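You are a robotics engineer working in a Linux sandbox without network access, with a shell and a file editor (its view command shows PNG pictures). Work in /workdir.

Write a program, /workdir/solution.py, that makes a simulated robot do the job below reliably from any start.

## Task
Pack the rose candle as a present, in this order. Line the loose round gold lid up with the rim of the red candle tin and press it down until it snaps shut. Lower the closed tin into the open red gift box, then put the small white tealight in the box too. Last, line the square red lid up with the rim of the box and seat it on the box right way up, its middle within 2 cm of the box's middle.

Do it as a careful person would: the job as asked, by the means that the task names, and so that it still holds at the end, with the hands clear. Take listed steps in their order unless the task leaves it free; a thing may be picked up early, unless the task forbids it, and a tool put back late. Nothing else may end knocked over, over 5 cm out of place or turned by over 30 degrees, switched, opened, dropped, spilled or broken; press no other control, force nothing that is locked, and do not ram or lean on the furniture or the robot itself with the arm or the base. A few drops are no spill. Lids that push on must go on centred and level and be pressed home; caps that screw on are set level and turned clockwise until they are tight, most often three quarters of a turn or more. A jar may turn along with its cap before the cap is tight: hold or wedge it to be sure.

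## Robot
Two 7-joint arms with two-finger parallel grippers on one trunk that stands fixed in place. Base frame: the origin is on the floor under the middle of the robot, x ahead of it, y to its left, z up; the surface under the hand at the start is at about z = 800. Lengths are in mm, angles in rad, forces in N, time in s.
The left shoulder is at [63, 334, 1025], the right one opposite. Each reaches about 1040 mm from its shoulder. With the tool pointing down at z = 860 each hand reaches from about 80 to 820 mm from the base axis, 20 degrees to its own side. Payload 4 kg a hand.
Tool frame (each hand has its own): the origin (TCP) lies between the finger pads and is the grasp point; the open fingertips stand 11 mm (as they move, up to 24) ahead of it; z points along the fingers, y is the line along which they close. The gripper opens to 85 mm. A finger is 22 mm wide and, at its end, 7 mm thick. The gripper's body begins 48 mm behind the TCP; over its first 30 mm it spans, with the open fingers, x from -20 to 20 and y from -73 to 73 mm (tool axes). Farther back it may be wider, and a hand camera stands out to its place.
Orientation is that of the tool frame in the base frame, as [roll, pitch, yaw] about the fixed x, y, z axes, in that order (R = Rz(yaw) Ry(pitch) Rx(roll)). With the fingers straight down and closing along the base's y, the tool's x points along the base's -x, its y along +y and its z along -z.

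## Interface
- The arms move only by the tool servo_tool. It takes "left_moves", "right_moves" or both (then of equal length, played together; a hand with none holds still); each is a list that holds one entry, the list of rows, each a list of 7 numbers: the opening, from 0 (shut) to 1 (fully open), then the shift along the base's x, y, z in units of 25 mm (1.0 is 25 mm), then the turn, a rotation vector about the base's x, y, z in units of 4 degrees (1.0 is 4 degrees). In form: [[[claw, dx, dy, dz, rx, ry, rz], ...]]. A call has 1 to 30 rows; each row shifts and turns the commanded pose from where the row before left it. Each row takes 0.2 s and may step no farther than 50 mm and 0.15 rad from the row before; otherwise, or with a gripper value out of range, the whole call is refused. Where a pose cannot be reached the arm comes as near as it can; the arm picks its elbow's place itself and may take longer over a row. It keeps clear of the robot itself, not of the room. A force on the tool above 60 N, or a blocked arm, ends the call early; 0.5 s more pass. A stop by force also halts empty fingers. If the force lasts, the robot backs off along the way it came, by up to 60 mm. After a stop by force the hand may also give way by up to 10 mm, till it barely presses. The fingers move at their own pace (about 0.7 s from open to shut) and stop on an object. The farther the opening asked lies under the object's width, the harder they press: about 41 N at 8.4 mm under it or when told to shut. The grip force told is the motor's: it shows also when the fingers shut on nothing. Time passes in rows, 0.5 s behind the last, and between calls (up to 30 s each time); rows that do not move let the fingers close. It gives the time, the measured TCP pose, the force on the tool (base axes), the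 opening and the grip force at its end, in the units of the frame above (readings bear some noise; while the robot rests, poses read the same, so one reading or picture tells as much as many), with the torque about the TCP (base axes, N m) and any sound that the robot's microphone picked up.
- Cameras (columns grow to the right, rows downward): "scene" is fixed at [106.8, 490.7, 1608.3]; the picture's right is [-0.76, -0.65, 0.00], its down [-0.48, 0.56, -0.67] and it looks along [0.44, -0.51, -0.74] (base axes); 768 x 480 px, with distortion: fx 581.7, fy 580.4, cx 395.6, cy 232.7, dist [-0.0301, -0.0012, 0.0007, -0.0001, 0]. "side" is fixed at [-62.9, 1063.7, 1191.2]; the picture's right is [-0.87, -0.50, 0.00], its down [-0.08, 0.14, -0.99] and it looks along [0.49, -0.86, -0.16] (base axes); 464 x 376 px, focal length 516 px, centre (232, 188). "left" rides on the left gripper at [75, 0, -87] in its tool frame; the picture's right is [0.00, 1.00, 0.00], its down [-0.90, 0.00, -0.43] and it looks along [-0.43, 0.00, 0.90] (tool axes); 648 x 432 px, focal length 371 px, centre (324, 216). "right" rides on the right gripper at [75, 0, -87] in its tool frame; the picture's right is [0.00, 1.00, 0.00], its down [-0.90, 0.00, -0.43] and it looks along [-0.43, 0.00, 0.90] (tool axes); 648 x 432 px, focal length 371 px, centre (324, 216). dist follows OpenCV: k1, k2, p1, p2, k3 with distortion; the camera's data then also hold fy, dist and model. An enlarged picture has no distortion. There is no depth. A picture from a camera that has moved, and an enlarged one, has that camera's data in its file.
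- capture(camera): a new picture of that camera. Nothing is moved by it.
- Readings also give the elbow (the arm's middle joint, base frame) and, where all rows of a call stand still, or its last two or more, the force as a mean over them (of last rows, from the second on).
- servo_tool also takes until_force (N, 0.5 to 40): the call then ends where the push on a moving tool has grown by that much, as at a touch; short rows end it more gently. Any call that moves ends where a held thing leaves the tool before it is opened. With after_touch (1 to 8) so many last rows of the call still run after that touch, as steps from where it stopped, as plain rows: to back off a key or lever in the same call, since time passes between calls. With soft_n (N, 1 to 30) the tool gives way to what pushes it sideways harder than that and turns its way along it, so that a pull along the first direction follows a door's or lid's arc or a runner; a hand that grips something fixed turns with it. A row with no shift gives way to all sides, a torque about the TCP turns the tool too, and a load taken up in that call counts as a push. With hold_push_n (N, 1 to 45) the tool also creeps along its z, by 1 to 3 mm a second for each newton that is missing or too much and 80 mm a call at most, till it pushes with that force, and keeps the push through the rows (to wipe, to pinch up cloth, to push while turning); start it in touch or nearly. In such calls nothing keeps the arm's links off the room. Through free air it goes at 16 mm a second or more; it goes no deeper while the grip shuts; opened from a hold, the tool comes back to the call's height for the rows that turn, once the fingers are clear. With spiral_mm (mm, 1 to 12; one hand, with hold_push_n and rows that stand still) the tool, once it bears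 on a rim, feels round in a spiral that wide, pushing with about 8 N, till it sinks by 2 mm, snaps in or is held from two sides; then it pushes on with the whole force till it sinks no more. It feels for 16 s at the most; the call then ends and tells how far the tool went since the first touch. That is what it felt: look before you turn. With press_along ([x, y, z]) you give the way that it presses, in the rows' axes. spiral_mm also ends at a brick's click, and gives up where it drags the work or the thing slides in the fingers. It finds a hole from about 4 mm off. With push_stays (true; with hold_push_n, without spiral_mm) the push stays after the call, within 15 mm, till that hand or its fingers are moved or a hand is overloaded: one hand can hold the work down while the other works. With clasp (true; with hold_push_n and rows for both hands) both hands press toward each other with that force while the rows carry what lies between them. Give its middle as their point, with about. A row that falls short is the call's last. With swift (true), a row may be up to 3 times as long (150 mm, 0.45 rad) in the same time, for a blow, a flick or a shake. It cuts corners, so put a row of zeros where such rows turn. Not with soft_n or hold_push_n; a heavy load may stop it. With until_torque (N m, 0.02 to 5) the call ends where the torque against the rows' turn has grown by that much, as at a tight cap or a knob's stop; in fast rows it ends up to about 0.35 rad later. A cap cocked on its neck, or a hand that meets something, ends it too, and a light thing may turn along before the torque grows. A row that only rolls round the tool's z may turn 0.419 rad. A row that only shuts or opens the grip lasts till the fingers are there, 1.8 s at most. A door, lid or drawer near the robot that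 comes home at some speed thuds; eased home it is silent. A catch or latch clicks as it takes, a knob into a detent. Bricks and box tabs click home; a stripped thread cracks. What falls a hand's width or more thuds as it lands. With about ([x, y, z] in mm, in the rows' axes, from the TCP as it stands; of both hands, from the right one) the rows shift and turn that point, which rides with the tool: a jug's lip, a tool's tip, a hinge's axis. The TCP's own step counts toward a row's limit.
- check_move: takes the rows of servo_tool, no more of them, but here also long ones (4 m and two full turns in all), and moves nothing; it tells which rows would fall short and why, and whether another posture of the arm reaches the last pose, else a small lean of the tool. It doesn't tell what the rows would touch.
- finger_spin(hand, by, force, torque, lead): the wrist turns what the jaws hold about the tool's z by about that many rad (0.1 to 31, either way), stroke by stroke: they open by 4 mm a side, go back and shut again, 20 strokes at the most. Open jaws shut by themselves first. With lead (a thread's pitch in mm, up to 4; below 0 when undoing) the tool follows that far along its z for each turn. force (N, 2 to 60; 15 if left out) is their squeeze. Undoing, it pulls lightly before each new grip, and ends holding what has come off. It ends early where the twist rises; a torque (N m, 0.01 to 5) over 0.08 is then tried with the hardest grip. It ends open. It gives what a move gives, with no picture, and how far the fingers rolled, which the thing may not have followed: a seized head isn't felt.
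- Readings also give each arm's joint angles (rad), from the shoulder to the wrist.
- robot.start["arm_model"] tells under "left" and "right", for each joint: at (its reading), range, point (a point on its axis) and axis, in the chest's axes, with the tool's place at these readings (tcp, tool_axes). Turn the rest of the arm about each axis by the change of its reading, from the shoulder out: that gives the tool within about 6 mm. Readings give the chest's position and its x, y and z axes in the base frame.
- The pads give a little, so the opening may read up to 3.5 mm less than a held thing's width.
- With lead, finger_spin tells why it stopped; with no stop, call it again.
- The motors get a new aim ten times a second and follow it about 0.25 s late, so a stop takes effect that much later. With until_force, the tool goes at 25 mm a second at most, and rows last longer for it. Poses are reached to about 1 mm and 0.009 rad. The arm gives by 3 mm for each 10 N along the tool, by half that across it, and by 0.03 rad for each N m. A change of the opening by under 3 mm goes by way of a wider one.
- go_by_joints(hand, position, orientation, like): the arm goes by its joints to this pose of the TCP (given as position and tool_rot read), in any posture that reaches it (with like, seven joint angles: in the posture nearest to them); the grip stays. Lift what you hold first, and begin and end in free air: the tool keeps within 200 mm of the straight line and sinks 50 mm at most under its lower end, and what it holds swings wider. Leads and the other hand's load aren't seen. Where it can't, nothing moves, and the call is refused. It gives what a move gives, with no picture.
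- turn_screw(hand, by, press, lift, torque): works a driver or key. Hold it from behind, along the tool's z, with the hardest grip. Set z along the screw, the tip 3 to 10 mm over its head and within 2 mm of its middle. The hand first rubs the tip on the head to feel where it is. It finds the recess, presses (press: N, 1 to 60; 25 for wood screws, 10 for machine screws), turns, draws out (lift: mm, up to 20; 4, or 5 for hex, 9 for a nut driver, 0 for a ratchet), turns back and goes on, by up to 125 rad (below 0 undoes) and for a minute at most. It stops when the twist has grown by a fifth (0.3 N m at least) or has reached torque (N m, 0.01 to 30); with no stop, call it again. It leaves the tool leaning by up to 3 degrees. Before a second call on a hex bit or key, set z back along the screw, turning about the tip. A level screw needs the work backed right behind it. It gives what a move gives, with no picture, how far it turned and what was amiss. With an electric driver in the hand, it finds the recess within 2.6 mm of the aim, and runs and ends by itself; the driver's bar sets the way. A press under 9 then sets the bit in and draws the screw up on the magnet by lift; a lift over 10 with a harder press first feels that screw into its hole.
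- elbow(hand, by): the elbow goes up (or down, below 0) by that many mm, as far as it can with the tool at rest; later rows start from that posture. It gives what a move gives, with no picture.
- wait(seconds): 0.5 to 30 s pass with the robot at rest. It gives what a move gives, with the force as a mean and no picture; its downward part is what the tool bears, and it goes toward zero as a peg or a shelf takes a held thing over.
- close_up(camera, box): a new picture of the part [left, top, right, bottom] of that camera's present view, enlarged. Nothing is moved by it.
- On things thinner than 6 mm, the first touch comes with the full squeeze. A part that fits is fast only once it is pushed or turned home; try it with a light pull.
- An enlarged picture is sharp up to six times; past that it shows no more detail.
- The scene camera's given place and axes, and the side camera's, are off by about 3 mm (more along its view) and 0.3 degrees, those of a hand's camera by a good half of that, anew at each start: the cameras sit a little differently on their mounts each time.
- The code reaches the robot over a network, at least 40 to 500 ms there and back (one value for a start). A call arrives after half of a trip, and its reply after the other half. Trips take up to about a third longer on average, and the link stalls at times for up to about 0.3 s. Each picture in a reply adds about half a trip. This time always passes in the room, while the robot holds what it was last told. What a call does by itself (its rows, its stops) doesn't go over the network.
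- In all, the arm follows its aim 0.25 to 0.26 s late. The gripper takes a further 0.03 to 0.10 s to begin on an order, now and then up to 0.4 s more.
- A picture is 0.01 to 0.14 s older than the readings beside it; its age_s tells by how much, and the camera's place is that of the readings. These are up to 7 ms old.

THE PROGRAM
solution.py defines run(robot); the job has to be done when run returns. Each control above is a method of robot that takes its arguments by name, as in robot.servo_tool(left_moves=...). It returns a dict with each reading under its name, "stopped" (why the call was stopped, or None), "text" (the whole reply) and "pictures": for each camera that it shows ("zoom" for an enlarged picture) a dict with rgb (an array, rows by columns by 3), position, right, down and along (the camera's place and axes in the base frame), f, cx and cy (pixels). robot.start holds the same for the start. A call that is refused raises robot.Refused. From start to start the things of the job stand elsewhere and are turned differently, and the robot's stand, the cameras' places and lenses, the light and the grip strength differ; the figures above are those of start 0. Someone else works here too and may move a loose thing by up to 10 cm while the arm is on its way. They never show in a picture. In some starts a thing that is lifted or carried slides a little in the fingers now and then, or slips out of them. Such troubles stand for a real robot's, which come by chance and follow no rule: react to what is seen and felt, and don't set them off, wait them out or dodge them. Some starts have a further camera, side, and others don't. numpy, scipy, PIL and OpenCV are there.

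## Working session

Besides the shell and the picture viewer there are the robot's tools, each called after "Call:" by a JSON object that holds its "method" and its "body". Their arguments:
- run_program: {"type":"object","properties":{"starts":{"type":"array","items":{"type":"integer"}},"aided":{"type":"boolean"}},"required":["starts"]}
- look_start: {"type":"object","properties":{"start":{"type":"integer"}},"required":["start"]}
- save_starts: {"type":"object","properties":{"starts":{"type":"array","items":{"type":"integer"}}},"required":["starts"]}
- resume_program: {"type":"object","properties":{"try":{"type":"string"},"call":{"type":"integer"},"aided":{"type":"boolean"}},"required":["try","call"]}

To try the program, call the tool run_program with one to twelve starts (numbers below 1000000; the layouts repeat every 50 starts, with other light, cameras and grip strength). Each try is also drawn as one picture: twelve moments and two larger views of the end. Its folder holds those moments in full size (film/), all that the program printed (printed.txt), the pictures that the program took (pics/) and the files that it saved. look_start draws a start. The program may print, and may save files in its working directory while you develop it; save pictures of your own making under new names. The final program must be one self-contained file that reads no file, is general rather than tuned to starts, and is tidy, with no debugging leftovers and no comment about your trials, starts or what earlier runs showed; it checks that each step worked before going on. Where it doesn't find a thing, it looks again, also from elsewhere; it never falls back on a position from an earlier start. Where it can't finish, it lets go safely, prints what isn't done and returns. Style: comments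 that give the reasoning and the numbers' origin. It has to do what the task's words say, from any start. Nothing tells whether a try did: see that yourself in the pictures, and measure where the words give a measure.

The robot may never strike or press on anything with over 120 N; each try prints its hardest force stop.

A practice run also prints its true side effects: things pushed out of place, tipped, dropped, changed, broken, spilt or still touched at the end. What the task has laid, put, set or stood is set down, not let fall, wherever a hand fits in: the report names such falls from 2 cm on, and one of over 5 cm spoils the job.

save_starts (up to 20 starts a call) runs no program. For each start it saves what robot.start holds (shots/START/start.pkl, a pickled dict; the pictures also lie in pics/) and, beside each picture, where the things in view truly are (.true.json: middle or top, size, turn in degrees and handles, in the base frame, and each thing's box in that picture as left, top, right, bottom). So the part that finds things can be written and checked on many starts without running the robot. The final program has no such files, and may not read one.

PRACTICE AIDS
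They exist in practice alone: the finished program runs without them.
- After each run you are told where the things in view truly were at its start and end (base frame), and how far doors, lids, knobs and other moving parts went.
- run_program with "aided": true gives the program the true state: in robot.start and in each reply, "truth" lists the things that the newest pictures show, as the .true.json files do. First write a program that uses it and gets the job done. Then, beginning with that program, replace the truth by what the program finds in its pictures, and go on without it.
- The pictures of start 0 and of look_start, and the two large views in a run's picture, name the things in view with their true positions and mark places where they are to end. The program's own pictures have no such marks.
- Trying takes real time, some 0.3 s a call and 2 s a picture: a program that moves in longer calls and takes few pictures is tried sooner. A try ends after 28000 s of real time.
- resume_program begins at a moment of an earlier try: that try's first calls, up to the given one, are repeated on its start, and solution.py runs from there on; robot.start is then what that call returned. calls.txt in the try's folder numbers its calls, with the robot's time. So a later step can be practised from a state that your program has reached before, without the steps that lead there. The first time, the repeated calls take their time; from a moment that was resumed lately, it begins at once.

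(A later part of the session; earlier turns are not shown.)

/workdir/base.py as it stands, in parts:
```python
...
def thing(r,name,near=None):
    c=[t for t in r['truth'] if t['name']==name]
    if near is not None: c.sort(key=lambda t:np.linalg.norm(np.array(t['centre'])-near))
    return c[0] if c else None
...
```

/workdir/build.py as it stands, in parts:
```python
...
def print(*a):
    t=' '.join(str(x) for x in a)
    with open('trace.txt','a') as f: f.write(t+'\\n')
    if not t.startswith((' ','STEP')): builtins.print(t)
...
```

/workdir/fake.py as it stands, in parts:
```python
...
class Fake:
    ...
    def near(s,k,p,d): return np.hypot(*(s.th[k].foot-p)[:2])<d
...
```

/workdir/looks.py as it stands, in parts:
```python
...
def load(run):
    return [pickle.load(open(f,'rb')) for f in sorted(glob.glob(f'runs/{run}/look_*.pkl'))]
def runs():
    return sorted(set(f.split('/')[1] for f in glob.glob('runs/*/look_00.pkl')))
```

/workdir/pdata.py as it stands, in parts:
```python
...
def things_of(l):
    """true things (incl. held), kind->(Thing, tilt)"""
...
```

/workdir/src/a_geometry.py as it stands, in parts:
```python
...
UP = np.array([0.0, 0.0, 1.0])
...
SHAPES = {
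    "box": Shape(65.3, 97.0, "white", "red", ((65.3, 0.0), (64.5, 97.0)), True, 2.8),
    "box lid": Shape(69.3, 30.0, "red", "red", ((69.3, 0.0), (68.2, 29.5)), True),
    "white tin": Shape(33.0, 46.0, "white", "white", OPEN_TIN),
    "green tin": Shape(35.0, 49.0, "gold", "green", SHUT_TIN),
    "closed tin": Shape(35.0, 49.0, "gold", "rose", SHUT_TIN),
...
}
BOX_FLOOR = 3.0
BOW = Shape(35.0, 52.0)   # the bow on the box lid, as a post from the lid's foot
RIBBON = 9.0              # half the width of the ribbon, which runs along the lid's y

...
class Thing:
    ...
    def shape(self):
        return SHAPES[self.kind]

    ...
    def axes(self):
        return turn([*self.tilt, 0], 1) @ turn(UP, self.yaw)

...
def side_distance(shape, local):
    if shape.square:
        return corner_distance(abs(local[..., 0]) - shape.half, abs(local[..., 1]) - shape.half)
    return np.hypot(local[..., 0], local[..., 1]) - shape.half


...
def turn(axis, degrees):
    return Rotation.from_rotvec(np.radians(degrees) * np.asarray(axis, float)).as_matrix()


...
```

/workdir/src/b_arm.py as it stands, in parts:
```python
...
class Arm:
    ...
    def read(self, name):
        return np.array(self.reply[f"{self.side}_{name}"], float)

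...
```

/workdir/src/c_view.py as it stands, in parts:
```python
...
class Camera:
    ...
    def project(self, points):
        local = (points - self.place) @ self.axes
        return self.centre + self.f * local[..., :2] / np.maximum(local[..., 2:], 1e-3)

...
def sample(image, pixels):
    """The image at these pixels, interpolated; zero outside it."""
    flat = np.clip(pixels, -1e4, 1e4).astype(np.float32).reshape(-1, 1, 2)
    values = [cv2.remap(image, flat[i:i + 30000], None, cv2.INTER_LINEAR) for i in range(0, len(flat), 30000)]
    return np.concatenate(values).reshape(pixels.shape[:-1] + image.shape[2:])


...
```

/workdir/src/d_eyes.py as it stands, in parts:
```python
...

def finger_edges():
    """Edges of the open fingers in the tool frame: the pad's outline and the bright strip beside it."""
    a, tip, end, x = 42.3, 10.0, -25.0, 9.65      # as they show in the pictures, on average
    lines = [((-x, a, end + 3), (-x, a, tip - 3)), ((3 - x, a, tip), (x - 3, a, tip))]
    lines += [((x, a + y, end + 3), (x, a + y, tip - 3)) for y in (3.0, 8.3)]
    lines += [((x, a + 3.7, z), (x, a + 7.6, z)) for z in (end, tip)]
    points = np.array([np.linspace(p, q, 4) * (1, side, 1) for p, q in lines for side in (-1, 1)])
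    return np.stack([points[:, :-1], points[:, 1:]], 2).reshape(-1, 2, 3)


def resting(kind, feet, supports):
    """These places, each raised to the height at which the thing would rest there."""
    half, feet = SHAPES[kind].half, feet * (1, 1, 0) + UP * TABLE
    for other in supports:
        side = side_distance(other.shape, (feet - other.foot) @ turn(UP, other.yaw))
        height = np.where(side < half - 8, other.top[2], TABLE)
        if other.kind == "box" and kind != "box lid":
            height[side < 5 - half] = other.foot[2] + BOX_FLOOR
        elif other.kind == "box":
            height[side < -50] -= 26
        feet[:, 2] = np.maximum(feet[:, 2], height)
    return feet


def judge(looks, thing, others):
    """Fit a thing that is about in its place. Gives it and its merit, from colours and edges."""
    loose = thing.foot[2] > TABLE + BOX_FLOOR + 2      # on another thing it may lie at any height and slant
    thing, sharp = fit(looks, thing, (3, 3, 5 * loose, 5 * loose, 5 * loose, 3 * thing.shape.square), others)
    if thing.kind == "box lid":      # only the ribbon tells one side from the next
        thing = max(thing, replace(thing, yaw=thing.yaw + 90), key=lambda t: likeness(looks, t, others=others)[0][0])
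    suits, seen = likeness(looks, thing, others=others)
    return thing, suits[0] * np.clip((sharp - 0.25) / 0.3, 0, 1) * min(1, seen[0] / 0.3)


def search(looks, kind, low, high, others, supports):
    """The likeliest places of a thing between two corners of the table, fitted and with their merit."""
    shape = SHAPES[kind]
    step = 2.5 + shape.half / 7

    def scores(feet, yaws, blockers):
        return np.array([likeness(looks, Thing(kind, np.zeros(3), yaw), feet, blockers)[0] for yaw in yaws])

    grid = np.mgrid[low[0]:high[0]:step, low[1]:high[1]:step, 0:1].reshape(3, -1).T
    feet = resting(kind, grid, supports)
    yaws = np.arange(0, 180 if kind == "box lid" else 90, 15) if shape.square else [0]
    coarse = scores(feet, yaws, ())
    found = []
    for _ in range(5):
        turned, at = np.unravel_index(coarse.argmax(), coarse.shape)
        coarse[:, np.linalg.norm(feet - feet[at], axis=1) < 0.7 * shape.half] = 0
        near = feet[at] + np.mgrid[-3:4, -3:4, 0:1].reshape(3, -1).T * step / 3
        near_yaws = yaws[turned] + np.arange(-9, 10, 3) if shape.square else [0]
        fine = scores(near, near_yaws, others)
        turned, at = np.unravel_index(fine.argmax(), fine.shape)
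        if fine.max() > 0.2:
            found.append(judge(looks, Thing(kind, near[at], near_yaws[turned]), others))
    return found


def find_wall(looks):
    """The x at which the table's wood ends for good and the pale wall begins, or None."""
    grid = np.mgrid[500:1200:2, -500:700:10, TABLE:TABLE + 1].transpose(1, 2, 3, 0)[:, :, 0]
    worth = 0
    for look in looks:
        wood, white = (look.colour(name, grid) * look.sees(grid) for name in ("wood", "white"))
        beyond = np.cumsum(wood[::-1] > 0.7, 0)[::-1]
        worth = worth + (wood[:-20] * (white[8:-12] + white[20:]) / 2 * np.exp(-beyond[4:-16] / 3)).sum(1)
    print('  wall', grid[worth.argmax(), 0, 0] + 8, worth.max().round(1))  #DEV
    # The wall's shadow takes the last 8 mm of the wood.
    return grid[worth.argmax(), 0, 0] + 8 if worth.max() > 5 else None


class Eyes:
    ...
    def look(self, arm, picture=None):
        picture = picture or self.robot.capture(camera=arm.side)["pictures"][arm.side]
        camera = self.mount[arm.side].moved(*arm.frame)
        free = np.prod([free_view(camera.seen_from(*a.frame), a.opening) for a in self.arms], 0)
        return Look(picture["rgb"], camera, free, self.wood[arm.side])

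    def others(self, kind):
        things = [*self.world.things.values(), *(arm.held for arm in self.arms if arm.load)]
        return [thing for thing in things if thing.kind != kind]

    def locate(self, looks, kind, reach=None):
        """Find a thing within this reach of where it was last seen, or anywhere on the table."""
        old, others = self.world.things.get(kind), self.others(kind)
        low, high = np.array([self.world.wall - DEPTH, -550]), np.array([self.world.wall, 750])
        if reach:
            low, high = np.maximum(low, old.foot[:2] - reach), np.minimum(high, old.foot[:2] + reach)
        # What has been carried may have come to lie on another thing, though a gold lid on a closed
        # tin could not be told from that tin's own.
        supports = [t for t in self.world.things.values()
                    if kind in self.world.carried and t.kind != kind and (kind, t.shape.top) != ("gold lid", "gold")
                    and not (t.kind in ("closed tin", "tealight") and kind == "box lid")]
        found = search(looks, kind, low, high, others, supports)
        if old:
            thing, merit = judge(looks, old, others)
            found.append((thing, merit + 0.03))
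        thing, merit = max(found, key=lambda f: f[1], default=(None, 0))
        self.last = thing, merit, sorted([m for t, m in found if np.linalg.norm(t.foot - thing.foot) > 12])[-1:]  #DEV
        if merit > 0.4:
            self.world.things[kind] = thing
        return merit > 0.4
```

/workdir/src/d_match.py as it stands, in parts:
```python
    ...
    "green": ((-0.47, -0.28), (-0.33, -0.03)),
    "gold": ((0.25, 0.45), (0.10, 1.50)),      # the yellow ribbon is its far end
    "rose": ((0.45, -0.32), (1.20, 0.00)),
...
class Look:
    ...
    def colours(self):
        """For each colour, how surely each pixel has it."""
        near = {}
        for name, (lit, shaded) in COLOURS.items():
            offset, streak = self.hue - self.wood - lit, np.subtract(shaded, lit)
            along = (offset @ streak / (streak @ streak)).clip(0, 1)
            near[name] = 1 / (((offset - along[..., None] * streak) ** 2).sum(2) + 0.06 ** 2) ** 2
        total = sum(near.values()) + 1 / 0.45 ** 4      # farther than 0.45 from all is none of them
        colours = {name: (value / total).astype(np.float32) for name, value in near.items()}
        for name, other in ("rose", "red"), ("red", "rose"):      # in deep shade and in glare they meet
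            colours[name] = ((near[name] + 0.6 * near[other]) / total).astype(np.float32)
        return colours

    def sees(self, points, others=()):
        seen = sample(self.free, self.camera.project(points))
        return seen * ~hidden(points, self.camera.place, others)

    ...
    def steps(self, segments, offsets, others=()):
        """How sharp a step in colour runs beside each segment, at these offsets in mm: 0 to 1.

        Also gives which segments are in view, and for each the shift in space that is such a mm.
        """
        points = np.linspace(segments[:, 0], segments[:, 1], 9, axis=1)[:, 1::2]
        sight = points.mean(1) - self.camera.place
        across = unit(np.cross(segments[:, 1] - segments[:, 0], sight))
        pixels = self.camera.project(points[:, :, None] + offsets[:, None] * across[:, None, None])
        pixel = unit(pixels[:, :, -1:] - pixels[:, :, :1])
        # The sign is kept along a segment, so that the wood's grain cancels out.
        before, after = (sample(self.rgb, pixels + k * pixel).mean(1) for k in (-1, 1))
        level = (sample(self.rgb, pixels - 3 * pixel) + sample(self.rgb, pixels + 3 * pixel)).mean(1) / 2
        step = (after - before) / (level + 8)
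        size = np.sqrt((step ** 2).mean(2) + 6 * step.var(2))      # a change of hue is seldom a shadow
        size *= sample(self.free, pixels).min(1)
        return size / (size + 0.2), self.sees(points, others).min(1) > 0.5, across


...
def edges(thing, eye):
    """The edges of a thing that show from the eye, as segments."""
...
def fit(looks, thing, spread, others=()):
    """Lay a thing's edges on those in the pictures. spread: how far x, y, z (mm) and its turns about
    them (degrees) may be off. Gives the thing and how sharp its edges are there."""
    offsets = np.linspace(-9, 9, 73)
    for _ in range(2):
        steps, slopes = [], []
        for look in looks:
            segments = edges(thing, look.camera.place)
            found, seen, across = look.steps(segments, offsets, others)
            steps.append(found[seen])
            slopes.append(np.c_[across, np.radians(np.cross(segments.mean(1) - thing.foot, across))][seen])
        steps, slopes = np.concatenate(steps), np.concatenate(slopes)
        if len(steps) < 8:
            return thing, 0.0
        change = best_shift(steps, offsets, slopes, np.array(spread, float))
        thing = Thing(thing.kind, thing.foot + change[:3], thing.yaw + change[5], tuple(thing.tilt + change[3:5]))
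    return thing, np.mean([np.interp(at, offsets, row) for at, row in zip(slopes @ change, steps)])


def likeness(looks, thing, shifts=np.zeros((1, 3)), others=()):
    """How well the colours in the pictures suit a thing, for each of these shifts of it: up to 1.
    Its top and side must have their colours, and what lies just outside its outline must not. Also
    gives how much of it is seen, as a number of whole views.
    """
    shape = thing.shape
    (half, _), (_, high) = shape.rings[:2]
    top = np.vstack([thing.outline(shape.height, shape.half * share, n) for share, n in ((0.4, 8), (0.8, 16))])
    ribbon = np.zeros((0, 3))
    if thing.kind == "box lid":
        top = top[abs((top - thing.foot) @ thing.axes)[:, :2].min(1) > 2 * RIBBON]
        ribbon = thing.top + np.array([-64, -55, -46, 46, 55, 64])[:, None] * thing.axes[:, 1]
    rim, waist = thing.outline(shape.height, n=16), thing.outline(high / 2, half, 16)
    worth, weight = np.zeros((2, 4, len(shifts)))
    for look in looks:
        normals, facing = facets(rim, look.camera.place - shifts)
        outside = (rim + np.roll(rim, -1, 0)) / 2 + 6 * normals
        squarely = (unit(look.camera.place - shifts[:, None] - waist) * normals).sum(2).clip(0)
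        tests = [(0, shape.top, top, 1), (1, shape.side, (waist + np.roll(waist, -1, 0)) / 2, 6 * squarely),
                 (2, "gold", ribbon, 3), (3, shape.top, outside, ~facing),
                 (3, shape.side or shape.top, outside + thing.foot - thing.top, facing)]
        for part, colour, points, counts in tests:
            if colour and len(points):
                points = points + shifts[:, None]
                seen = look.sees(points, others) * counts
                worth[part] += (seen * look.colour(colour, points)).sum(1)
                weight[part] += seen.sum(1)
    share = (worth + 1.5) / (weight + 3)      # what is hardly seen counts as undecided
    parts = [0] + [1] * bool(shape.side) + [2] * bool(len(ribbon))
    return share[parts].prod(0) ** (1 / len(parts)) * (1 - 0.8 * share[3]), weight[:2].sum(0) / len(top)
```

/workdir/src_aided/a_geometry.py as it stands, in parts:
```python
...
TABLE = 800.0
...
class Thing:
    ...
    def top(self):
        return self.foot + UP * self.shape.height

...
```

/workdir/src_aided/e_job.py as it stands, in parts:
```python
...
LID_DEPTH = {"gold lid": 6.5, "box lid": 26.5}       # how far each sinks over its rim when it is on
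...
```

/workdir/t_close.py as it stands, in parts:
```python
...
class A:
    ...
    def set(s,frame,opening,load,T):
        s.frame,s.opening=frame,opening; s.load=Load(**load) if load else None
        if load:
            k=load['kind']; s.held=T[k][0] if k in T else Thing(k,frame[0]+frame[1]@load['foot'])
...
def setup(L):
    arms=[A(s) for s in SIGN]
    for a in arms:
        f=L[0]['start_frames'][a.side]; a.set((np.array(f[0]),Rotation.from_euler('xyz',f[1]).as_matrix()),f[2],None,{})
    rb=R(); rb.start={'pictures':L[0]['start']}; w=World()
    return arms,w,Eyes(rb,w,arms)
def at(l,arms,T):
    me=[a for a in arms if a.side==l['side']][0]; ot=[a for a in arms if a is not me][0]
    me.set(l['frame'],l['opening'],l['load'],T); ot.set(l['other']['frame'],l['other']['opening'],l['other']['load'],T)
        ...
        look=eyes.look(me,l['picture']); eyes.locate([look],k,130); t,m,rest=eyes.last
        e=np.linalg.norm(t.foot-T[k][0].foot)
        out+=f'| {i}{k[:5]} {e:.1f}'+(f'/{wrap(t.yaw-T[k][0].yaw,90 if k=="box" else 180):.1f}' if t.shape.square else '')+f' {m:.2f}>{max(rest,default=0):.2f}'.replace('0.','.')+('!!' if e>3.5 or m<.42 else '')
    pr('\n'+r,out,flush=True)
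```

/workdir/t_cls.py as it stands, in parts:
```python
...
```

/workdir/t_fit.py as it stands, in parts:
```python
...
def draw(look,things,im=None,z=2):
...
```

View /tmp/m.png

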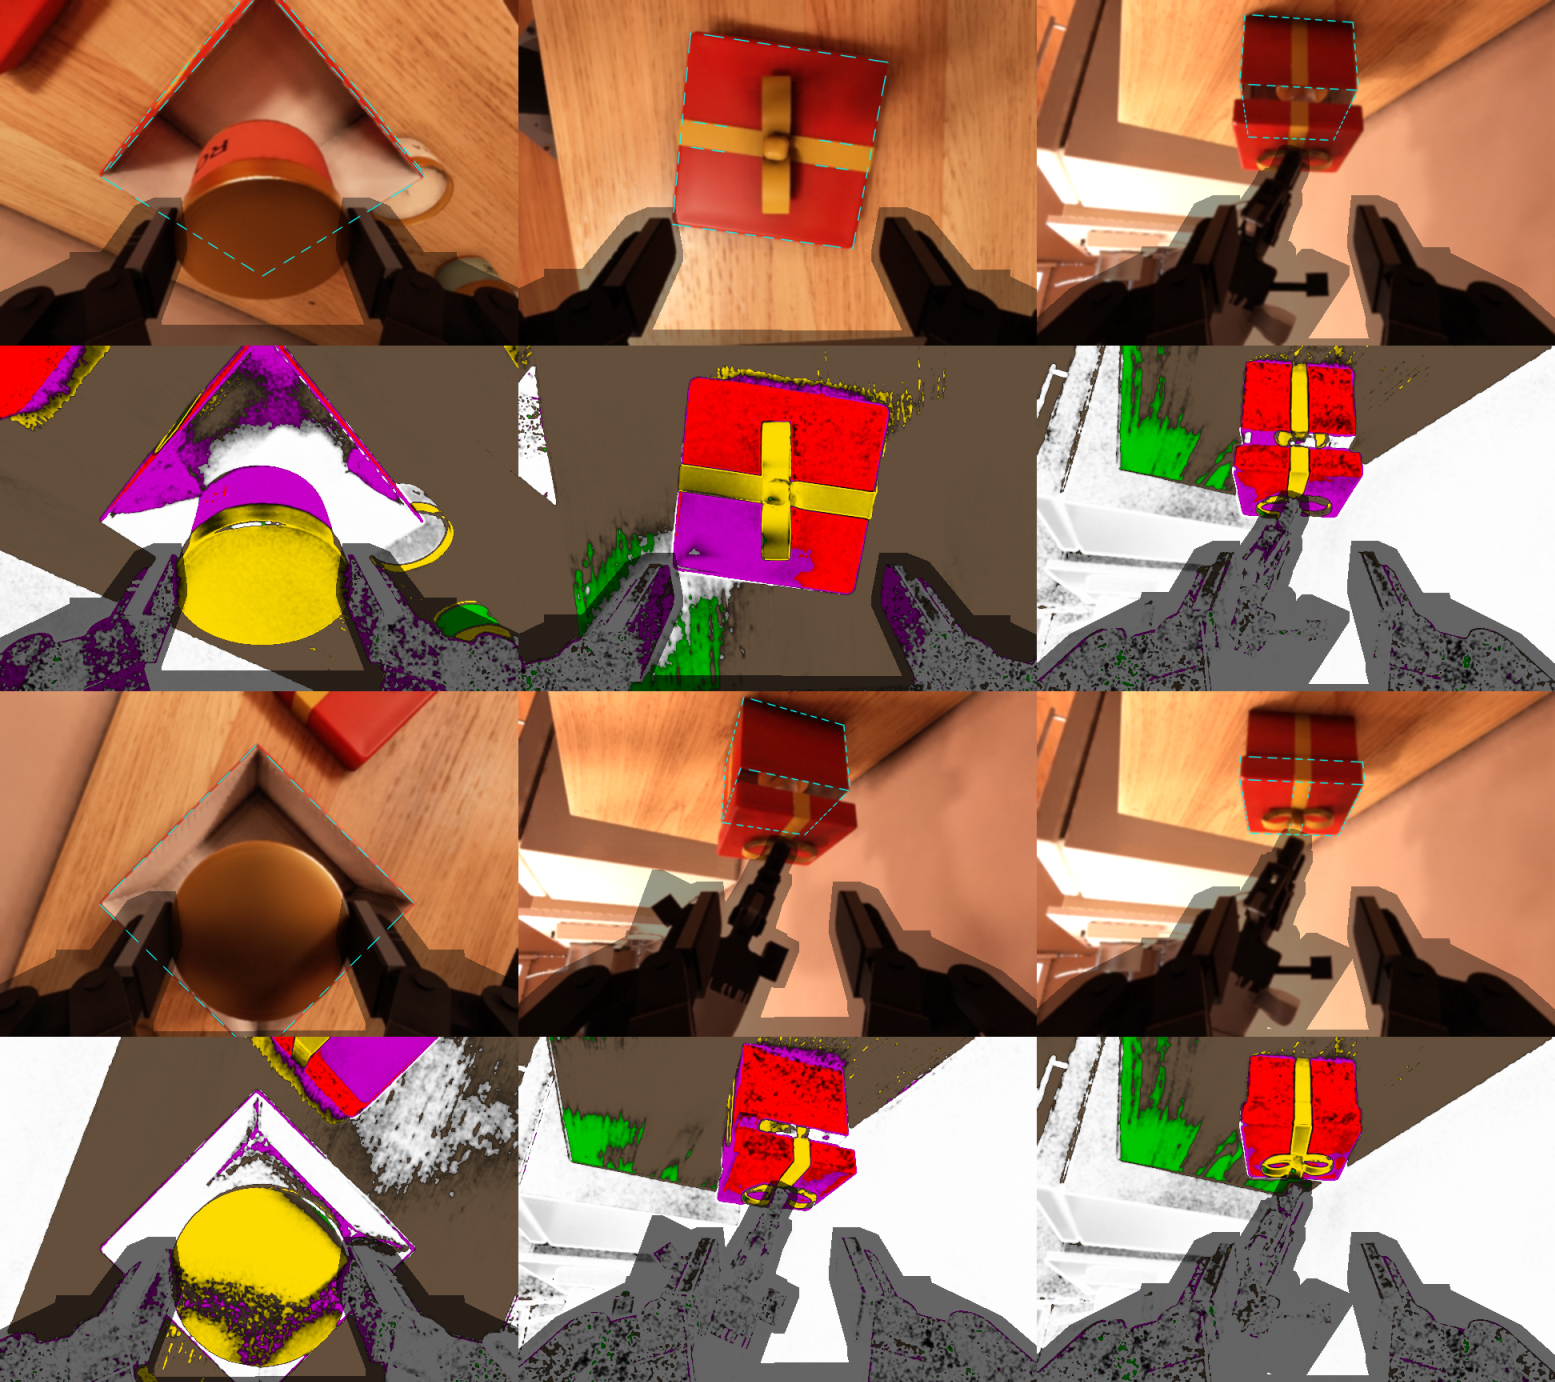

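```bash
cd /workdir; python3 - <<'E'
s=open('src/d_match.py').read()
s=s.replace('''    share = (worth + 1.5) / (weight + 3)      # what is hardly seen counts as undecided
    parts = [0] + [1] * bool(shape.side) + [2] * bool(len(ribbon))
    return share[parts].prod(0) ** (1 / len(parts)) * (1 - 0.8 * share[3]), weight[:2].sum(0) / len(top)
''','''    overall = (worth[:3].sum(0) + 1) / (weight[:3].sum(0) + 4)
    worst = ((worth[:3] + 5 * overall) / (weight[:3] + 5)).min(0)      # a part that is hardly seen tells little
    spill = (worth[3] + 1) / (weight[3] + 3)
    return np.sqrt(overall * worst) * (1 - 0.8 * spill), weight[:2].sum(0) / 24
''')
s=s.replace('''        top = top[abs((top - thing.foot) @ thing.axes)[:, :2].min(1) > 2 * RIBBON]
''','''        top = thing.top + np.array([*itertools.product((-58, -42, -24, 24, 42, 58), (-56, -28, 28, 56), [0])]) @ thing.axes.T
''')
s=s.replace("((near[name] + 0.6 * near[other]) / total)","((near[name] + 0.7 * near[other]) / total)")
s=s.replace('''    "gold": ((0.25, 0.45), (0.10, 1.50)),      # the yellow ribbon is its far end''','''    "gold": ((0.25, 0.45), (0.35, 1.00)),
    "yellow": ((-0.25, 0.35), (0.10, 1.30)),''').replace('(2, "gold", ribbon, 3)','(2, "yellow", ribbon, 2)')
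s=s.replace('''        for name, other in ("rose", "red"), ("red", "rose"):      # in deep shade and in glare they meet''','''        for name, other in ("rose", "red"), ("red", "rose"), ("gold", "yellow"), ("yellow", "gold"):      # in deep shade and in glare they meet''')
open('src/d_match.py','w').write(s)
s=open('src/d_eyes.py').read()
s=s.replace("return thing, suits[0] * np.clip((sharp - 0.25) / 0.3, 0, 1) * min(1, seen[0] / 0.3)","JUDGE[:] = suits[0], sharp, seen[0]  #DEV\n    return thing, np.sqrt(suits[0]) * np.clip((sharp - 0.35) / 0.3, 0, 1.2) * min(1, seen[0] / 0.3)")
s=s.replace("def finger_edges","JUDGE = []  #DEV\n\n\ndef finger_edges")
s=s.replace("coarse = scores(feet, yaws, ())","coarse = scores(feet, yaws, [thing for thing in others if thing.foot[2] > TABLE + 60])")
s=s.replace("fine.max() > 0.2","fine.max() > 0.15")
open('src/d_eyes.py','w').write(s)
s=open('t_close.py').read()
s=s.replace("        e=np.linalg","        judge([look],T[k][0],eyes.others(k)); J=' '.join('%.2f'%x for x in JUDGE)\n        e=np.linalg").replace("+('!!' if e>3.5 or m<.42 else '')","+(f'!!({J})' if e>3.5 or m<.55 else '')")
open('t_close.py','w').write(s)
E
cat > colstat3.py <<'E'
from t_close import *
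V=[]
for r in looks.runs()[6::2]:
    L=looks.load(r); arms,w,eyes=setup(L)
    for l in L:
        T=things_of(l)
        if 'box lid' in T and not l['load']:
            t=T['box lid'][0]; look=eyes.look(at(l,arms,T),l['picture']); p=t.top+np.array([-60,-50,50,60])[:,None]*t.axes[:,1]
            ok=look.sees(p,[v[0] for k,v in T.items() if k!='box lid'])>.9
            V+=list(sample(look.hue,look.camera.project(p))[ok]-look.wood)
print(np.percentile(V,[3,15,50,85,97],axis=0).T, np.corrcoef(np.array(V).T)[0,1])
E
python3 colstat3.py | tail -2
export OMP_NUM_THREADS=1; (python3 t_close.py 0 2 box > /tmp/a.txt &  python3 t_close.py 1 2 box >/tmp/b.txt; wait); cat /tmp/a.txt /tmp/b.txt | grep -v '^  calib' | grep '|'
```

```text
[[-0.37 -0.3  -0.22 -0.09  0.07]
 [ 0.19  0.69  0.84  0.96  1.1 ]] 0.586608528172137
011_start1 | 8box 0.9/0.1 .96>.18| 10box 0.6/0.3 .86>.03| 11box l 1.6/0.2 .87>.39| 12box 46.8/-13.5 .30>.24!!(0.51 0.70 0.94)| 13box l 2.1/0.1 .82>.36
011_start2 | 8box 12.3/-0.0 .27>.09!!(0.62 0.73 0.29)| 10box 1.1/-0.5 .96>.03| 11box l 0.5/-0.3 .67>.38| 12box 22.6/37.0 .31>.26!!(0.47 0.73 1.12)| 13box l 6.7/-0.8 .93>.30!!(0.61 0.71 1.58)
011_start5 | 8box 0.3/0.5 .80>.03
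011_start7 | 8box 0.3/-0.5 .83>.03| 10box 0.7/-0.8 .86>.03| 11box l 1.1/-0.1 .54>.03!!(0.49 0.58 1.32)| 12box 1.5/0.1 .92>.61| 13box l 3.4/0.3 .89>.38
011_start9 | 8box 79.2/-32.1 .03>.03!!(0.40 0.76 0.42)| 11box 0.3/-0.5 .78>.09| 12box l 0.4/0.0 1.02>.54| 13box 2.8/4.1 .58>.29| 14box l 5.6/-0.5 .90>.25!!(0.60 0.70 1.72)
012_start13 | 12box 19.1/0.1 .49>.05!!(0.54 0.77 0.29)| 14box 0.4/0.4 .88>.03| 15box l 0.5/0.2 .45>.08!!(0.49 0.62 0.83)| 16box 0.7/0.5 1.03>.19| 17box l 3.1/-0.5 .90>.03
012_start15 | 8box 0.3/0.1 .71>.10| 10box 0.5/0.1 .76>.06| 11box l 0.5/-0.3 .95>.76| 12box l 76.7/89.9 .31>.22!!(0.52 0.63 0.81)| 13box 2.5/2.2 .99>.26| 14box l 3.0/0.9 .87>.35
012_start19 | 8box 1.8/0.5 .83>.31| 15box 1.7/0.5 .87>.03| 16box l 0.6/-0.2 .99>.58| 17box 7.0/35.1 .20>.19!!(0.34 0.71 1.15)| 18box l 6.2/-0.3 .91>.26!!(0.59 0.73 1.34)
012_start8 | 8box 0.9/0.0 .99>.20| 10box 0.7/0.1 .86>.03| 11box l 0.8/0.1 1.06>.57| 12box 1.2/-0.7 .85>.03| 13box l 2.9/-0.4 .82>.48
010_start4 | 8box 0.7/-0.4 .71>.12| 10box 1.3/-0.5 .84>.10| 11box l 1.1/0.5 .64>.16| 12box 104.4/32.6 .54>.20!!(0.63 0.73 1.30)| 13box l 3.5/-0.0 .57>.24!!(0.52 0.64 1.35)
011_start0 | 8box 1.4/0.1 .96>.03| 10box 0.4/-0.1 .91>.03| 11box l 1.3/0.0 .52>.42!!(0.56 0.63 1.42)| 12box 1.7/0.4 .79>.10| 13box l 4.4/-0.5 .86>.24!!(0.58 0.71 1.00)
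011_start3 | 8box 1.0/0.3 .80>.12| 10box 0.1/0.0 .86>.07| 11box l 1.5/0.3 .79>.64| 12box 50.1/0.9 .21>.10!!(0.62 0.69 1.09)| 13box l 2.4/1.8 .81>.47
011_start6 | 8box 1.3/0.7 .99>.03| 11box 56.5/-0.4 .03>.00!!(0.36 0.70 0.83)| 12box l 0.5/0.3 1.10>.29| 13box 57.2/-2.5 .15>.08!!(0.33 0.70 0.93)| 14box l 2.3/0.0 .92>.47
011_start8 | 8box 0.1/0.2 1.00>.03| 10box 0.6/0.2 .86>.11| 11box l 0.7/0.1 1.06>.56
012_start10 | 8box 0.6/-0.4 .95>.68| 10box 0.7/-0.9 .88>.03| 11box l 1.0/-0.3 .92>.38| 12box 44.7/0.3 .32>.22!!(0.48 0.69 1.03)| 13box l 7.2/-0.0 .91>.24!!(0.58 0.73 0.95)
012_start14 | 8box 1.5/0.7 1.00>.07| 10box 0.3/0.5 .90>.14| 11box l 0.6/-0.7 .65>.25| 12box 1.5/0.1 1.00>.36| 13box l 2.8/0.2 .90>.29
012_start16 | 8box 0.6/-0.3 .94>.21| 10box 0.3/-0.1 .90>.03| 11box l 0.5/-0.1 1.14>.55| 12box 106.8/-21.5 .50>.22!!(0.45 0.71 1.14)| 13box l 6.4/-0.2 .92>.58!!(0.59 0.72 1.30)
012_start18 | 8box 0.5/0.1 .97>.25| 10box 0.2/-0.1 .90>.03| 11box l 1.0/-0.6 .60>.16| 12box 22.8/27.1 .51>.26!!(0.42 0.71 1.31)| 13box l 4.3/0.2 .87>.17!!(0.59 0.69 1.32)
012_start5 | 8box 0.4/0.4 .85>.03| 10box 0.5/0.5 .82>.03| 11box l 1.2/0.5 1.06>.63| 12box 1.1/0.6 .85>.40| 13box l 1.3/0.3 .71>.15
```

```bash
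cd /workdir; python3 - <<'E'
s=open('src/d_match.py').read()
s=s.replace('"yellow": ((-0.25, 0.35), (0.10, 1.30))','"yellow": ((-0.35, 0.30), (-0.05, 1.10))')
s=s.replace('''        size *= sample(self.free, pixels).min(1)
        return size / (size + 0.2), self''','''        size /= size + 0.2
        size = (size - np.percentile(size, 35, axis=1, keepdims=True)).clip(0)      # less grain and noise
        return size * sample(self.free, pixels).min(1), self''')
open('src/d_match.py','w').write(s)
s=open('src/d_eyes.py').read()
s=s.replace("np.clip((sharp - 0.35) / 0.3, 0, 1.2)","np.clip((sharp - 0.1) / 0.25, 0, 1.5)")
open('src/d_eyes.py','w').write(s)
E
cat > t_sep.py <<'E'
from t_close import *
import d_eyes,pickle; d_eyes.print=lambda *a:0
RS=[r for r in looks.runs() if r[:3] in('010','011','012')][int(sys.argv[1])::2]
rows=[]
for r in RS:
    L=looks.load(r); arms,w,eyes=setup(L); T={}; w.wall=w.wall or 900; scans=[]
    for i,l in enumerate(L):
        N=things_of(l)
        if 'closed tin' in N: T.pop('tin',0); T.pop('gold lid',0)
        if 'tin' in N and 'closed tin' in T: N['closed tin']=(replace(N.pop('tin')[0],kind='closed tin'),0)
        T.update(N)
        me=at(l,arms,T); held=[a.load.kind for a in arms if a.load]; w.carried|=set(held)
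        w.things={kk:v[0] for kk,v in T.items() if kk not in held}
        look=eyes.look(me,l['picture'])
        if i<4 and l['why']=='scan': scans.append(look)
        if i==3: jobs=[(k,scans,'scan') for k in T]
        elif l['why'].startswith('find') and l['why'][5:] in N: jobs=[(l['why'][5:],[look],'far' if np.linalg.norm(look.camera.place-N[l['why'][5:]][0].top)>290 else 'near')]
        else: continue
        for k,lk,tag in jobs:
            t=T[k][0]; oth=eyes.others(k); f,m=judge(lk,t,oth); true=(m,*JUDGE,np.linalg.norm(f.foot-t.foot))
            reach=130 if tag!='scan' else 300
            c=search(lk,k,np.maximum(t.foot[:2]-reach,(w.wall-420,-550)),np.minimum(t.foot[:2]+reach,(w.wall,750)),oth,[x for x in w.things.values() if x.kind=='box' and k in w.carried])
            got=any(np.linalg.norm(u.foot-f.foot)<5 and q>m-.15 for u,q in c)
            fl=max([(q,u) for u,q in c if np.linalg.norm(u.foot-t.foot)>14],key=lambda x:x[0],default=(0,None))
            fj=[0,0,0]
            if fl[1]: judge(lk,fl[1],oth); fj=list(JUDGE)
            rows.append((k+' '+tag,r,i,true,got,(fl[0],*fj)))
pickle.dump(rows,open(f'/tmp/sep{sys.argv[1]}.pkl','wb'))
E
cat > t_sep2.py <<'E'
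import pickle,numpy as np
np.set_printoptions(suppress=True,precision=2,linewidth=200)
rows=pickle.load(open('/tmp/sep0.pkl','rb'))+pickle.load(open('/tmp/sep1.pkl','rb'))
print('kind n | true min(merit suits sharp seen) median | max err | missed | false: max merit (its suits sharp seen), 2nd')
for k in sorted(set(r[0] for r in rows)):
    R=[r for r in rows if r[0]==k]; t=np.array([r[3] for r in R]); f=np.array([r[5] for r in R]); o=np.argsort(-f[:,0])
    w=R[t[:,0].argmin()]
    print(f'{k:16s}',len(R),t[:,:4].min(0),np.median(t[:,:3],0),'%.1f'%t[:,4].max(),w[1][2:],w[2],'| miss',sum(not r[4] for r in R),'|',f[o[0]],R[o[0]][1][2:],R[o[0]][2],'%.2f'%f[o[1],0])
E
export OMP_NUM_THREADS=1; (python3 t_sep.py 0 &  python3 t_sep.py 1; wait); python3 t_sep2.py
```

```text
kind n | true min(merit suits sharp seen) median | max err | missed | false: max merit (its suits sharp seen), 2nd
box far          17 [0.73 0.33 0.34 0.93] [0.93 0.51 0.44] 2.4 2_start19 17 | miss 7 | [0.79 0.56 0.36 0.63] 1_start7 12 0.68
box lid far      17 [0.72 0.51 0.32 0.93] [1.11 0.59 0.46] 7.4 1_start3 13 | miss 2 | [0.79 0.58 0.35 1.84] 2_start15 14 0.76
box lid near     19 [0.97 0.42 0.44 0.75] [1.23 0.67 0.54] 1.7 2_start18 11 | miss 1 | [1.29 0.79 0.46 0.5 ] 2_start5 11 1.23
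box lid scan     25 [0.81 0.79 0.32 4.03] [0.99 0.88 0.37] 2.9 2_start11 3 | miss 0 | [0.45 0.52 0.23 4.84] 2_start8 3 0.42
box near         37 [0.9  0.36 0.48 0.29] [1.1  0.54 0.59] 1.8 1_start6 11 | miss 8 | [0.82 0.53 0.38 0.5 ] 2_start13 12 0.79
box scan         25 [0.84 0.6  0.37 4.6 ] [1.16 0.82 0.42] 2.4 2_start11 3 | miss 0 | [0.59 0.81 0.44 6.19] 1_start9 3 0.48
closed tin near  44 [0.86 0.57 0.37 1.  ] [1.29 0.84 0.46] 1.4 2_start18 6 | miss 0 | [1.27 0.72 0.51 0.62] 1_start9 7 1.26
gold lid near    25 [1.1  0.74 0.4  1.  ] [1.36 0.84 0.5 ] 0.7 2_start17 4 | miss 0 | [0.04 0.42 0.12 1.  ] 2_start15 4 0.03
gold lid scan    25 [0.63 0.87 0.27 2.  ] [0.78 0.89 0.31] 2.7 2_start17 3 | miss 0 | [0.21 0.32 0.19 0.25] 2_start16 3 0.19
green tin scan   21 [0.56 0.59 0.27 3.51] [0.71 0.8  0.3 ] 3.2 2_start19 3 | miss 0 | [0.17 0.27 0.18 2.97] 0_start0 3 0.16
tealight near    21 [1.05 0.75 0.38 1.  ] [1.38 0.85 0.5 ] 1.5 1_start3 9 | miss 0 | [0.49 0.55 0.18 0.46] 2_start5 9 0.34
tealight scan    25 [0.67 0.91 0.28 2.  ] [1.09 0.94 0.38] 3.4 2_start17 3 | miss 0 | [0.27 0.67 0.18 0.38] 2_start11 3 0.19
tin near         25 [1.12 0.71 0.42 1.05] [1.24 0.77 0.45] 1.9 2_start14 5 | miss 0 | [0.22 0.19 0.24 0.21] 2_start5 5 0.21
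tin scan         25 [0.47 0.71 0.23 3.14] [0.58 0.79 0.27] 3.2 2_start11 3 | miss 0 | [1.08 0.17 0.15 3.93] 1_start9 3 1.07
white tin scan   24 [0.36 0.44 0.23 4.33] [0.5  0.58 0.27] 2.9 2_start15 3 | miss 0 | [0.27 0.38 0.09 2.72] 2_start16 3 0.13
```

```bash
cd /workdir; cat > t_dbg.py <<'E'
from t_cls import *
import d_eyes; d_eyes.print=lambda *a:0
out=[]
for r,i,k in [('011_start9',3,'tin'),('011_start9',7,'closed tin'),('012_start5',11,'box lid')]:
    L=looks.load(r); arms,w,eyes=setup(L); T={}; sc=[]
    for l in L[:i+1]:
        N=things_of(l)
        if 'closed tin' in N: T.pop('tin',0); T.pop('gold lid',0)
        T.update(N); sc.append(eyes.look(at(l,arms,T),l['picture']))
    w.things={kk:v[0] for kk,v in T.items()}; lk=sc if i==3 else sc[-1:]; t=T[k][0]; reach=300 if i==3 else 130
    c=search(lk,k,np.maximum(t.foot[:2]-reach,(w.wall-420,-550)),np.minimum(t.foot[:2]+reach,(w.wall,750)),eyes.others(k),[])
    print(t,list(T)); 
    for u,q in c: print('  ',u.foot,round(u.yaw),round(q,2))
    out.append(draw(lk[0],[u for u,q in c if q>.7],z=1))
cv2.imwrite('/tmp/m.png',np.hstack(out))
E
python3 t_dbg.py
```

```text
Thing(kind='tin', foot=array([758., 312., 800.]), yaw=0.0, tilt=(0.0, 0.0)) ['tin', 'box', 'tealight', 'box lid', 'gold lid', 'white tin']
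   [757.83 312.39 800.  ] 0 0.56
   [601.96  86.05 800.  ] 0 1.08
   [597.63  23.18 800.  ] 0 0.84
   [600.11  67.52 800.  ] 0 0.75
   [608.04  40.5  800.  ] 0 0.1
Thing(kind='closed tin', foot=array([762., 316., 800.]), yaw=-1.0, tilt=(0.0, 0.0)) ['box', 'tealight', 'box lid', 'white tin', 'green tin', 'closed tin']
   [762.26 316.16 800.  ] 0 1.25
   [768.36 291.56 800.  ] 0 0.0
   [761.72 319.77 800.  ] 0 0.35
   [649.85 381.07 800.  ] 0 1.27
   [640.1  356.51 800.  ] 0 0.02
Thing(kind='box lid', foot=array([ 532., -168.,  800.]), yaw=146.0, tilt=(0.0, 0.0)) ['box', 'tealight', 'box lid', 'white tin', 'green tin', 'closed tin']
   [ 466.89 -125.56  800.  ] 56 1.29
   [ 530.9  -168.16  800.  ] 146 1.43
   [569.75 -98.06 800.  ] 154 0.31
   [ 490.18 -228.16  800.  ] 146 0.45
   [ 628.37 -201.78  800.  ] 79 0.06
```

View /tmp/m.png

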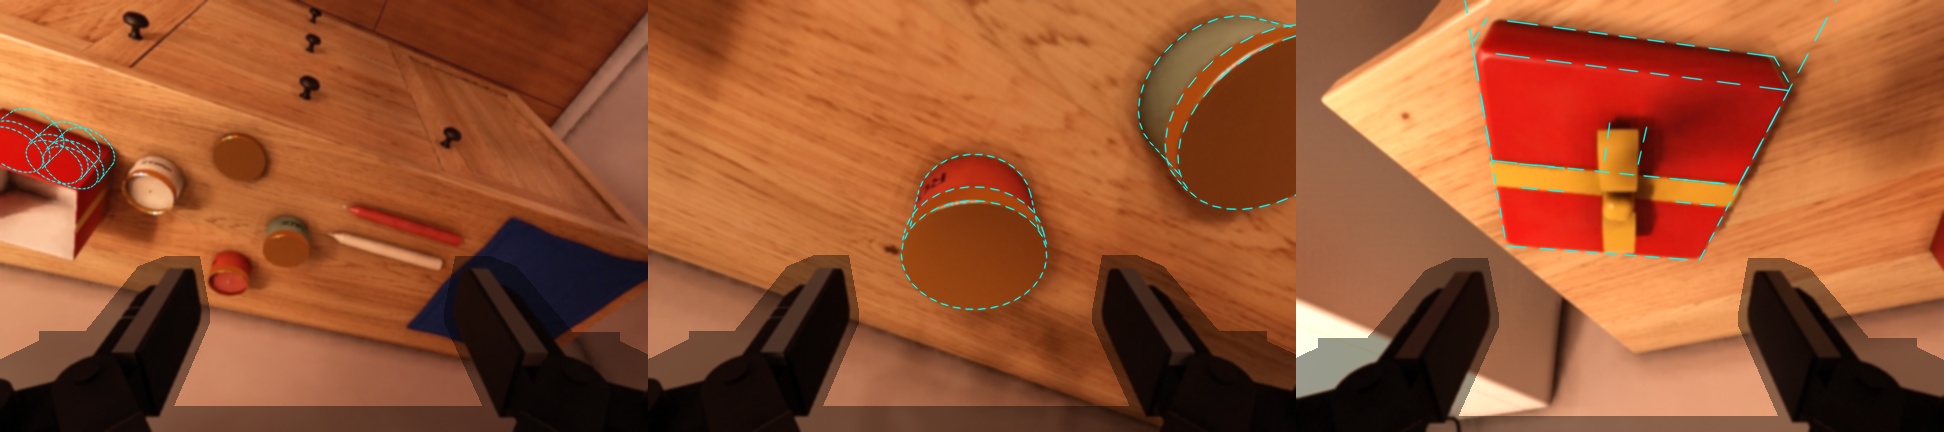

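```bash
cd /workdir; python3 - <<'E'
s=open('src/d_eyes.py').read()
a=s.index('def resting'); b=s.index('def find_wall')
s=s[:a]+'''def resting_places(kind, low, high, step, world):
    """A grid of places between two corners where a thing could lie, each at the height where it would rest.

    Only what has been carried may have come to lie in or on another thing.
    """
    feet = np.mgrid[low[0]:high[0]:step, low[1]:high[1]:step, TABLE:TABLE + 1].reshape(3, -1).T
    shape, possible = SHAPES[kind], np.ones(len(feet), bool)
    for other in world.things.values():
        if kind in ("box", other.kind):
            continue
        side = side_distance(other.shape, (feet - other.foot) @ turn(UP, other.yaw))
        over = side < shape.half - 8
        height = np.where(over, other.top[2], TABLE)
        if other.kind == "box" and kind == "box lid":
            height[side < -50] -= LID_DEPTH[kind]
        elif other.kind == "box":
            height[side < 5 - shape.half] = other.foot[2] + BOX_FLOOR
        feet[:, 2] = np.maximum(feet[:, 2], height)
        # A gold lid on a closed tin could not be told from that tin's own.
        if kind not in world.carried or (kind, other.shape.top) == ("gold lid", "gold"):
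            possible &= ~over
    return feet[possible]


def judge(looks, thing, others):
    """Fit a thing that is about in its place. Gives it and its merit, from colours and edges."""
    loose = thing.foot[2] > TABLE + BOX_FLOOR + 2      # on another thing it may lie at any height and slant
    thing, sharp = fit(looks, thing, (3, 3, 4 * loose, 4 * loose, 4 * loose, 3 * thing.shape.square), others)
    if thing.kind == "box lid":      # only the ribbon tells one side from the next
        thing = max(thing, replace(thing, yaw=thing.yaw + 90), key=lambda t: likeness(looks, t, others=others)[0][0])
    suits, seen = likeness(looks, thing, others=others)
    JUDGE[:] = suits[0], sharp, seen[0]  #DEV
    return thing, np.sqrt(suits[0] * min(1, seen[0] + 0.2)) * np.clip((sharp - 0.1) / 0.3, 0, 1.3)


def search(looks, kind, low, high, world, others):
    """The likeliest places of a thing between two corners of the table, fitted and with their merit."""
    shape = SHAPES[kind]
    step = 2.5 + shape.half / 7

    def scores(feet, yaws, blockers):
        results = [likeness(looks, Thing(kind, np.zeros(3), yaw), feet, blockers) for yaw in yaws]
        return np.array([suits * np.sqrt(np.minimum(1, seen)) for suits, seen in results])

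    feet = resting_places(kind, low, high, step, world)
    if not len(feet):
        return []
    yaws = np.arange(0, 180 if kind == "box lid" else 90, 15) if shape.square else [0]
    coarse = scores(feet, yaws, [thing for thing in others if thing.foot[2] > TABLE + 60])
    found = []
    for _ in range(6):
        turned, at = np.unravel_index(coarse.argmax(), coarse.shape)
        coarse[:, np.linalg.norm(feet - feet[at], axis=1) < 0.5 * shape.half] = 0
        near = feet[at] + np.mgrid[-3:4, -3:4, 0:1].reshape(3, -1).T * step / 3
        near_yaws = yaws[turned] + np.arange(-9, 10, 3) if shape.square else [0]
        fine = scores(near, near_yaws, others)
        turned, at = np.unravel_index(fine.argmax(), fine.shape)
        if fine.max() > 0.15:
            found.append(judge(looks, Thing(kind, near[at], near_yaws[turned]), others))
    return found


'''+s[b:]
a=s.index('        # What has been carried may'); b=s.index('        if old:')
s=s[:a]+'        found = search(looks, kind, low, high, self.world, others)\n'+s[b:]
open('src/d_eyes.py','w').write(s)
s=open('src/d_match.py').read()
s=s.replace("offsets = np.linspace(-9, 9, 73)","offsets = np.linspace(-15, 15, 101)")
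s=s.replace("return thing, np.mean([np.interp(at, offsets, row) for at, row in zip(slopes @ change, steps)])","return thing, sum(np.interp(at, offsets, row) for at, row in zip(slopes @ change, steps)) / (len(steps) + 4)")
open('src/d_match.py','w').write(s)
s=open('src/a_geometry.py').read()
s=s.replace("BOX_FLOOR = 3.0\n","BOX_FLOOR = 3.0\nLID_DEPTH = {\"gold lid\": 6.5, \"box lid\": 26.5}       # how far each sinks over its rim when it is on\n")
open('src/a_geometry.py','w').write(s)
s=open('t_sep.py').read()
s=s.replace(",oth,[x for x in w.things.values() if x.kind=='box' and k in w.carried])",",w,oth)")
s=s.replace("        T.update(N)\n","        T.update(N)\n        if 'green tin' not in T and 'white tin' in T: T['green tin']=(Thing('green tin',T['white tin'][0].foot+(40,200,0)),0)\n")
open('t_sep.py','w').write(s)
E
export OMP_NUM_THREADS=1; (python3 t_sep.py 0 &  python3 t_sep.py 1; wait); python3 t_sep2.py
```

```text
Still running in the background as job /tmp/bash_jobs.1000/8a76105a8905 (pid 3416).
```

```bash
cat /tmp/bash_jobs.1000/8a76105a8905/std*
```

```text
kind n | true min(merit suits sharp seen) median | max err | missed | false: max merit (its suits sharp seen), 2nd
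box far          17 [0.64 0.34 0.37 0.93] [0.79 0.51 0.43] 2.5 1_start6 13 | miss 3 | [0.63 0.46 0.38 0.83] 1_start1 12 0.55
box lid far      17 [0.71 0.51 0.39 0.92] [0.97 0.59 0.49] 7.2 0_start4 13 | miss 1 | [0.79 0.65 0.43 1.76] 2_start15 14 0.75
box lid near     19 [0.79 0.42 0.42 0.75] [1.06 0.67 0.51] 1.6 1_start7 11 | miss 1 | [0.75 0.67 0.42 0.54] 1_start3 11 0.75
box lid scan     25 [0.95 0.79 0.4  4.03] [1.06 0.89 0.44] 2.9 2_start19 3 | miss 0 | [0.68 0.63 0.34 4.12] 1_start2 3 0.51
box near         37 [0.65 0.36 0.47 0.29] [0.88 0.54 0.52] 1.7 2_start19 8 | miss 6 | [0.52 0.48 0.33 0.86] 2_start14 10 0.52
box scan         25 [0.91 0.6  0.45 4.6 ] [1.17 0.82 0.49] 2.3 2_start11 3 | miss 0 | [0.51 0.81 0.48 6.13] 0_start9 3 0.43
closed tin near  44 [0.74 0.57 0.38 1.  ] [1.08 0.84 0.46] 1.6 2_start18 6 | miss 0 | [0.05 0.72 0.41 1.  ] 1_start6 7 0.04
gold lid near    25 [0.93 0.74 0.4  1.  ] [1.18 0.84 0.49] 0.7 2_start17 4 | miss 0 | [0.02 0.84 0.3  1.  ] 2_start12 4 0.00
gold lid scan    25 [0.78 0.87 0.35 2.  ] [0.91 0.89 0.39] 3.5 1_start5 3 | miss 0 | [0.24 0.65 0.19 2.19] 2_start13 3 0.02
green tin scan   24 [0.64 0.59 0.33 3.51] [0.78 0.8  0.36] 3.0 1_start9 3 | miss 0 | [0.11 0.66 0.34 5.4 ] 2_start19 3 0.10
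tealight near    21 [0.9  0.75 0.39 1.  ] [1.19 0.85 0.51] 1.4 1_start3 9 | miss 0 | [0.12 0.63 0.15 1.  ] 1_start9 10 0.04
tealight scan    25 [0.72 0.9  0.33 2.  ] [1.18 0.94 0.46] 3.2 2_start17 3 | miss 0 | [0.26 0.52 0.21 3.58] 2_start13 3 0.09
tin near         25 [1.04 0.71 0.45 1.05] [1.12 0.77 0.48] 1.9 2_start18 5 | miss 0 | [0.19 0.44 0.19 1.51] 2_start18 5 0.18
tin scan         25 [0.61 0.71 0.31 3.14] [0.77 0.79 0.35] 3.4 2_start10 3 | miss 0 | [0.06 0.24 0.14 0.44] 2_start18 3 0.06
white tin scan   24 [0.45 0.43 0.3  4.33] [0.64 0.58 0.35] 2.5 2_start15 3 | miss 0 | [0.31 0.32 0.13 3.13] 2_start8 3 0.28
```

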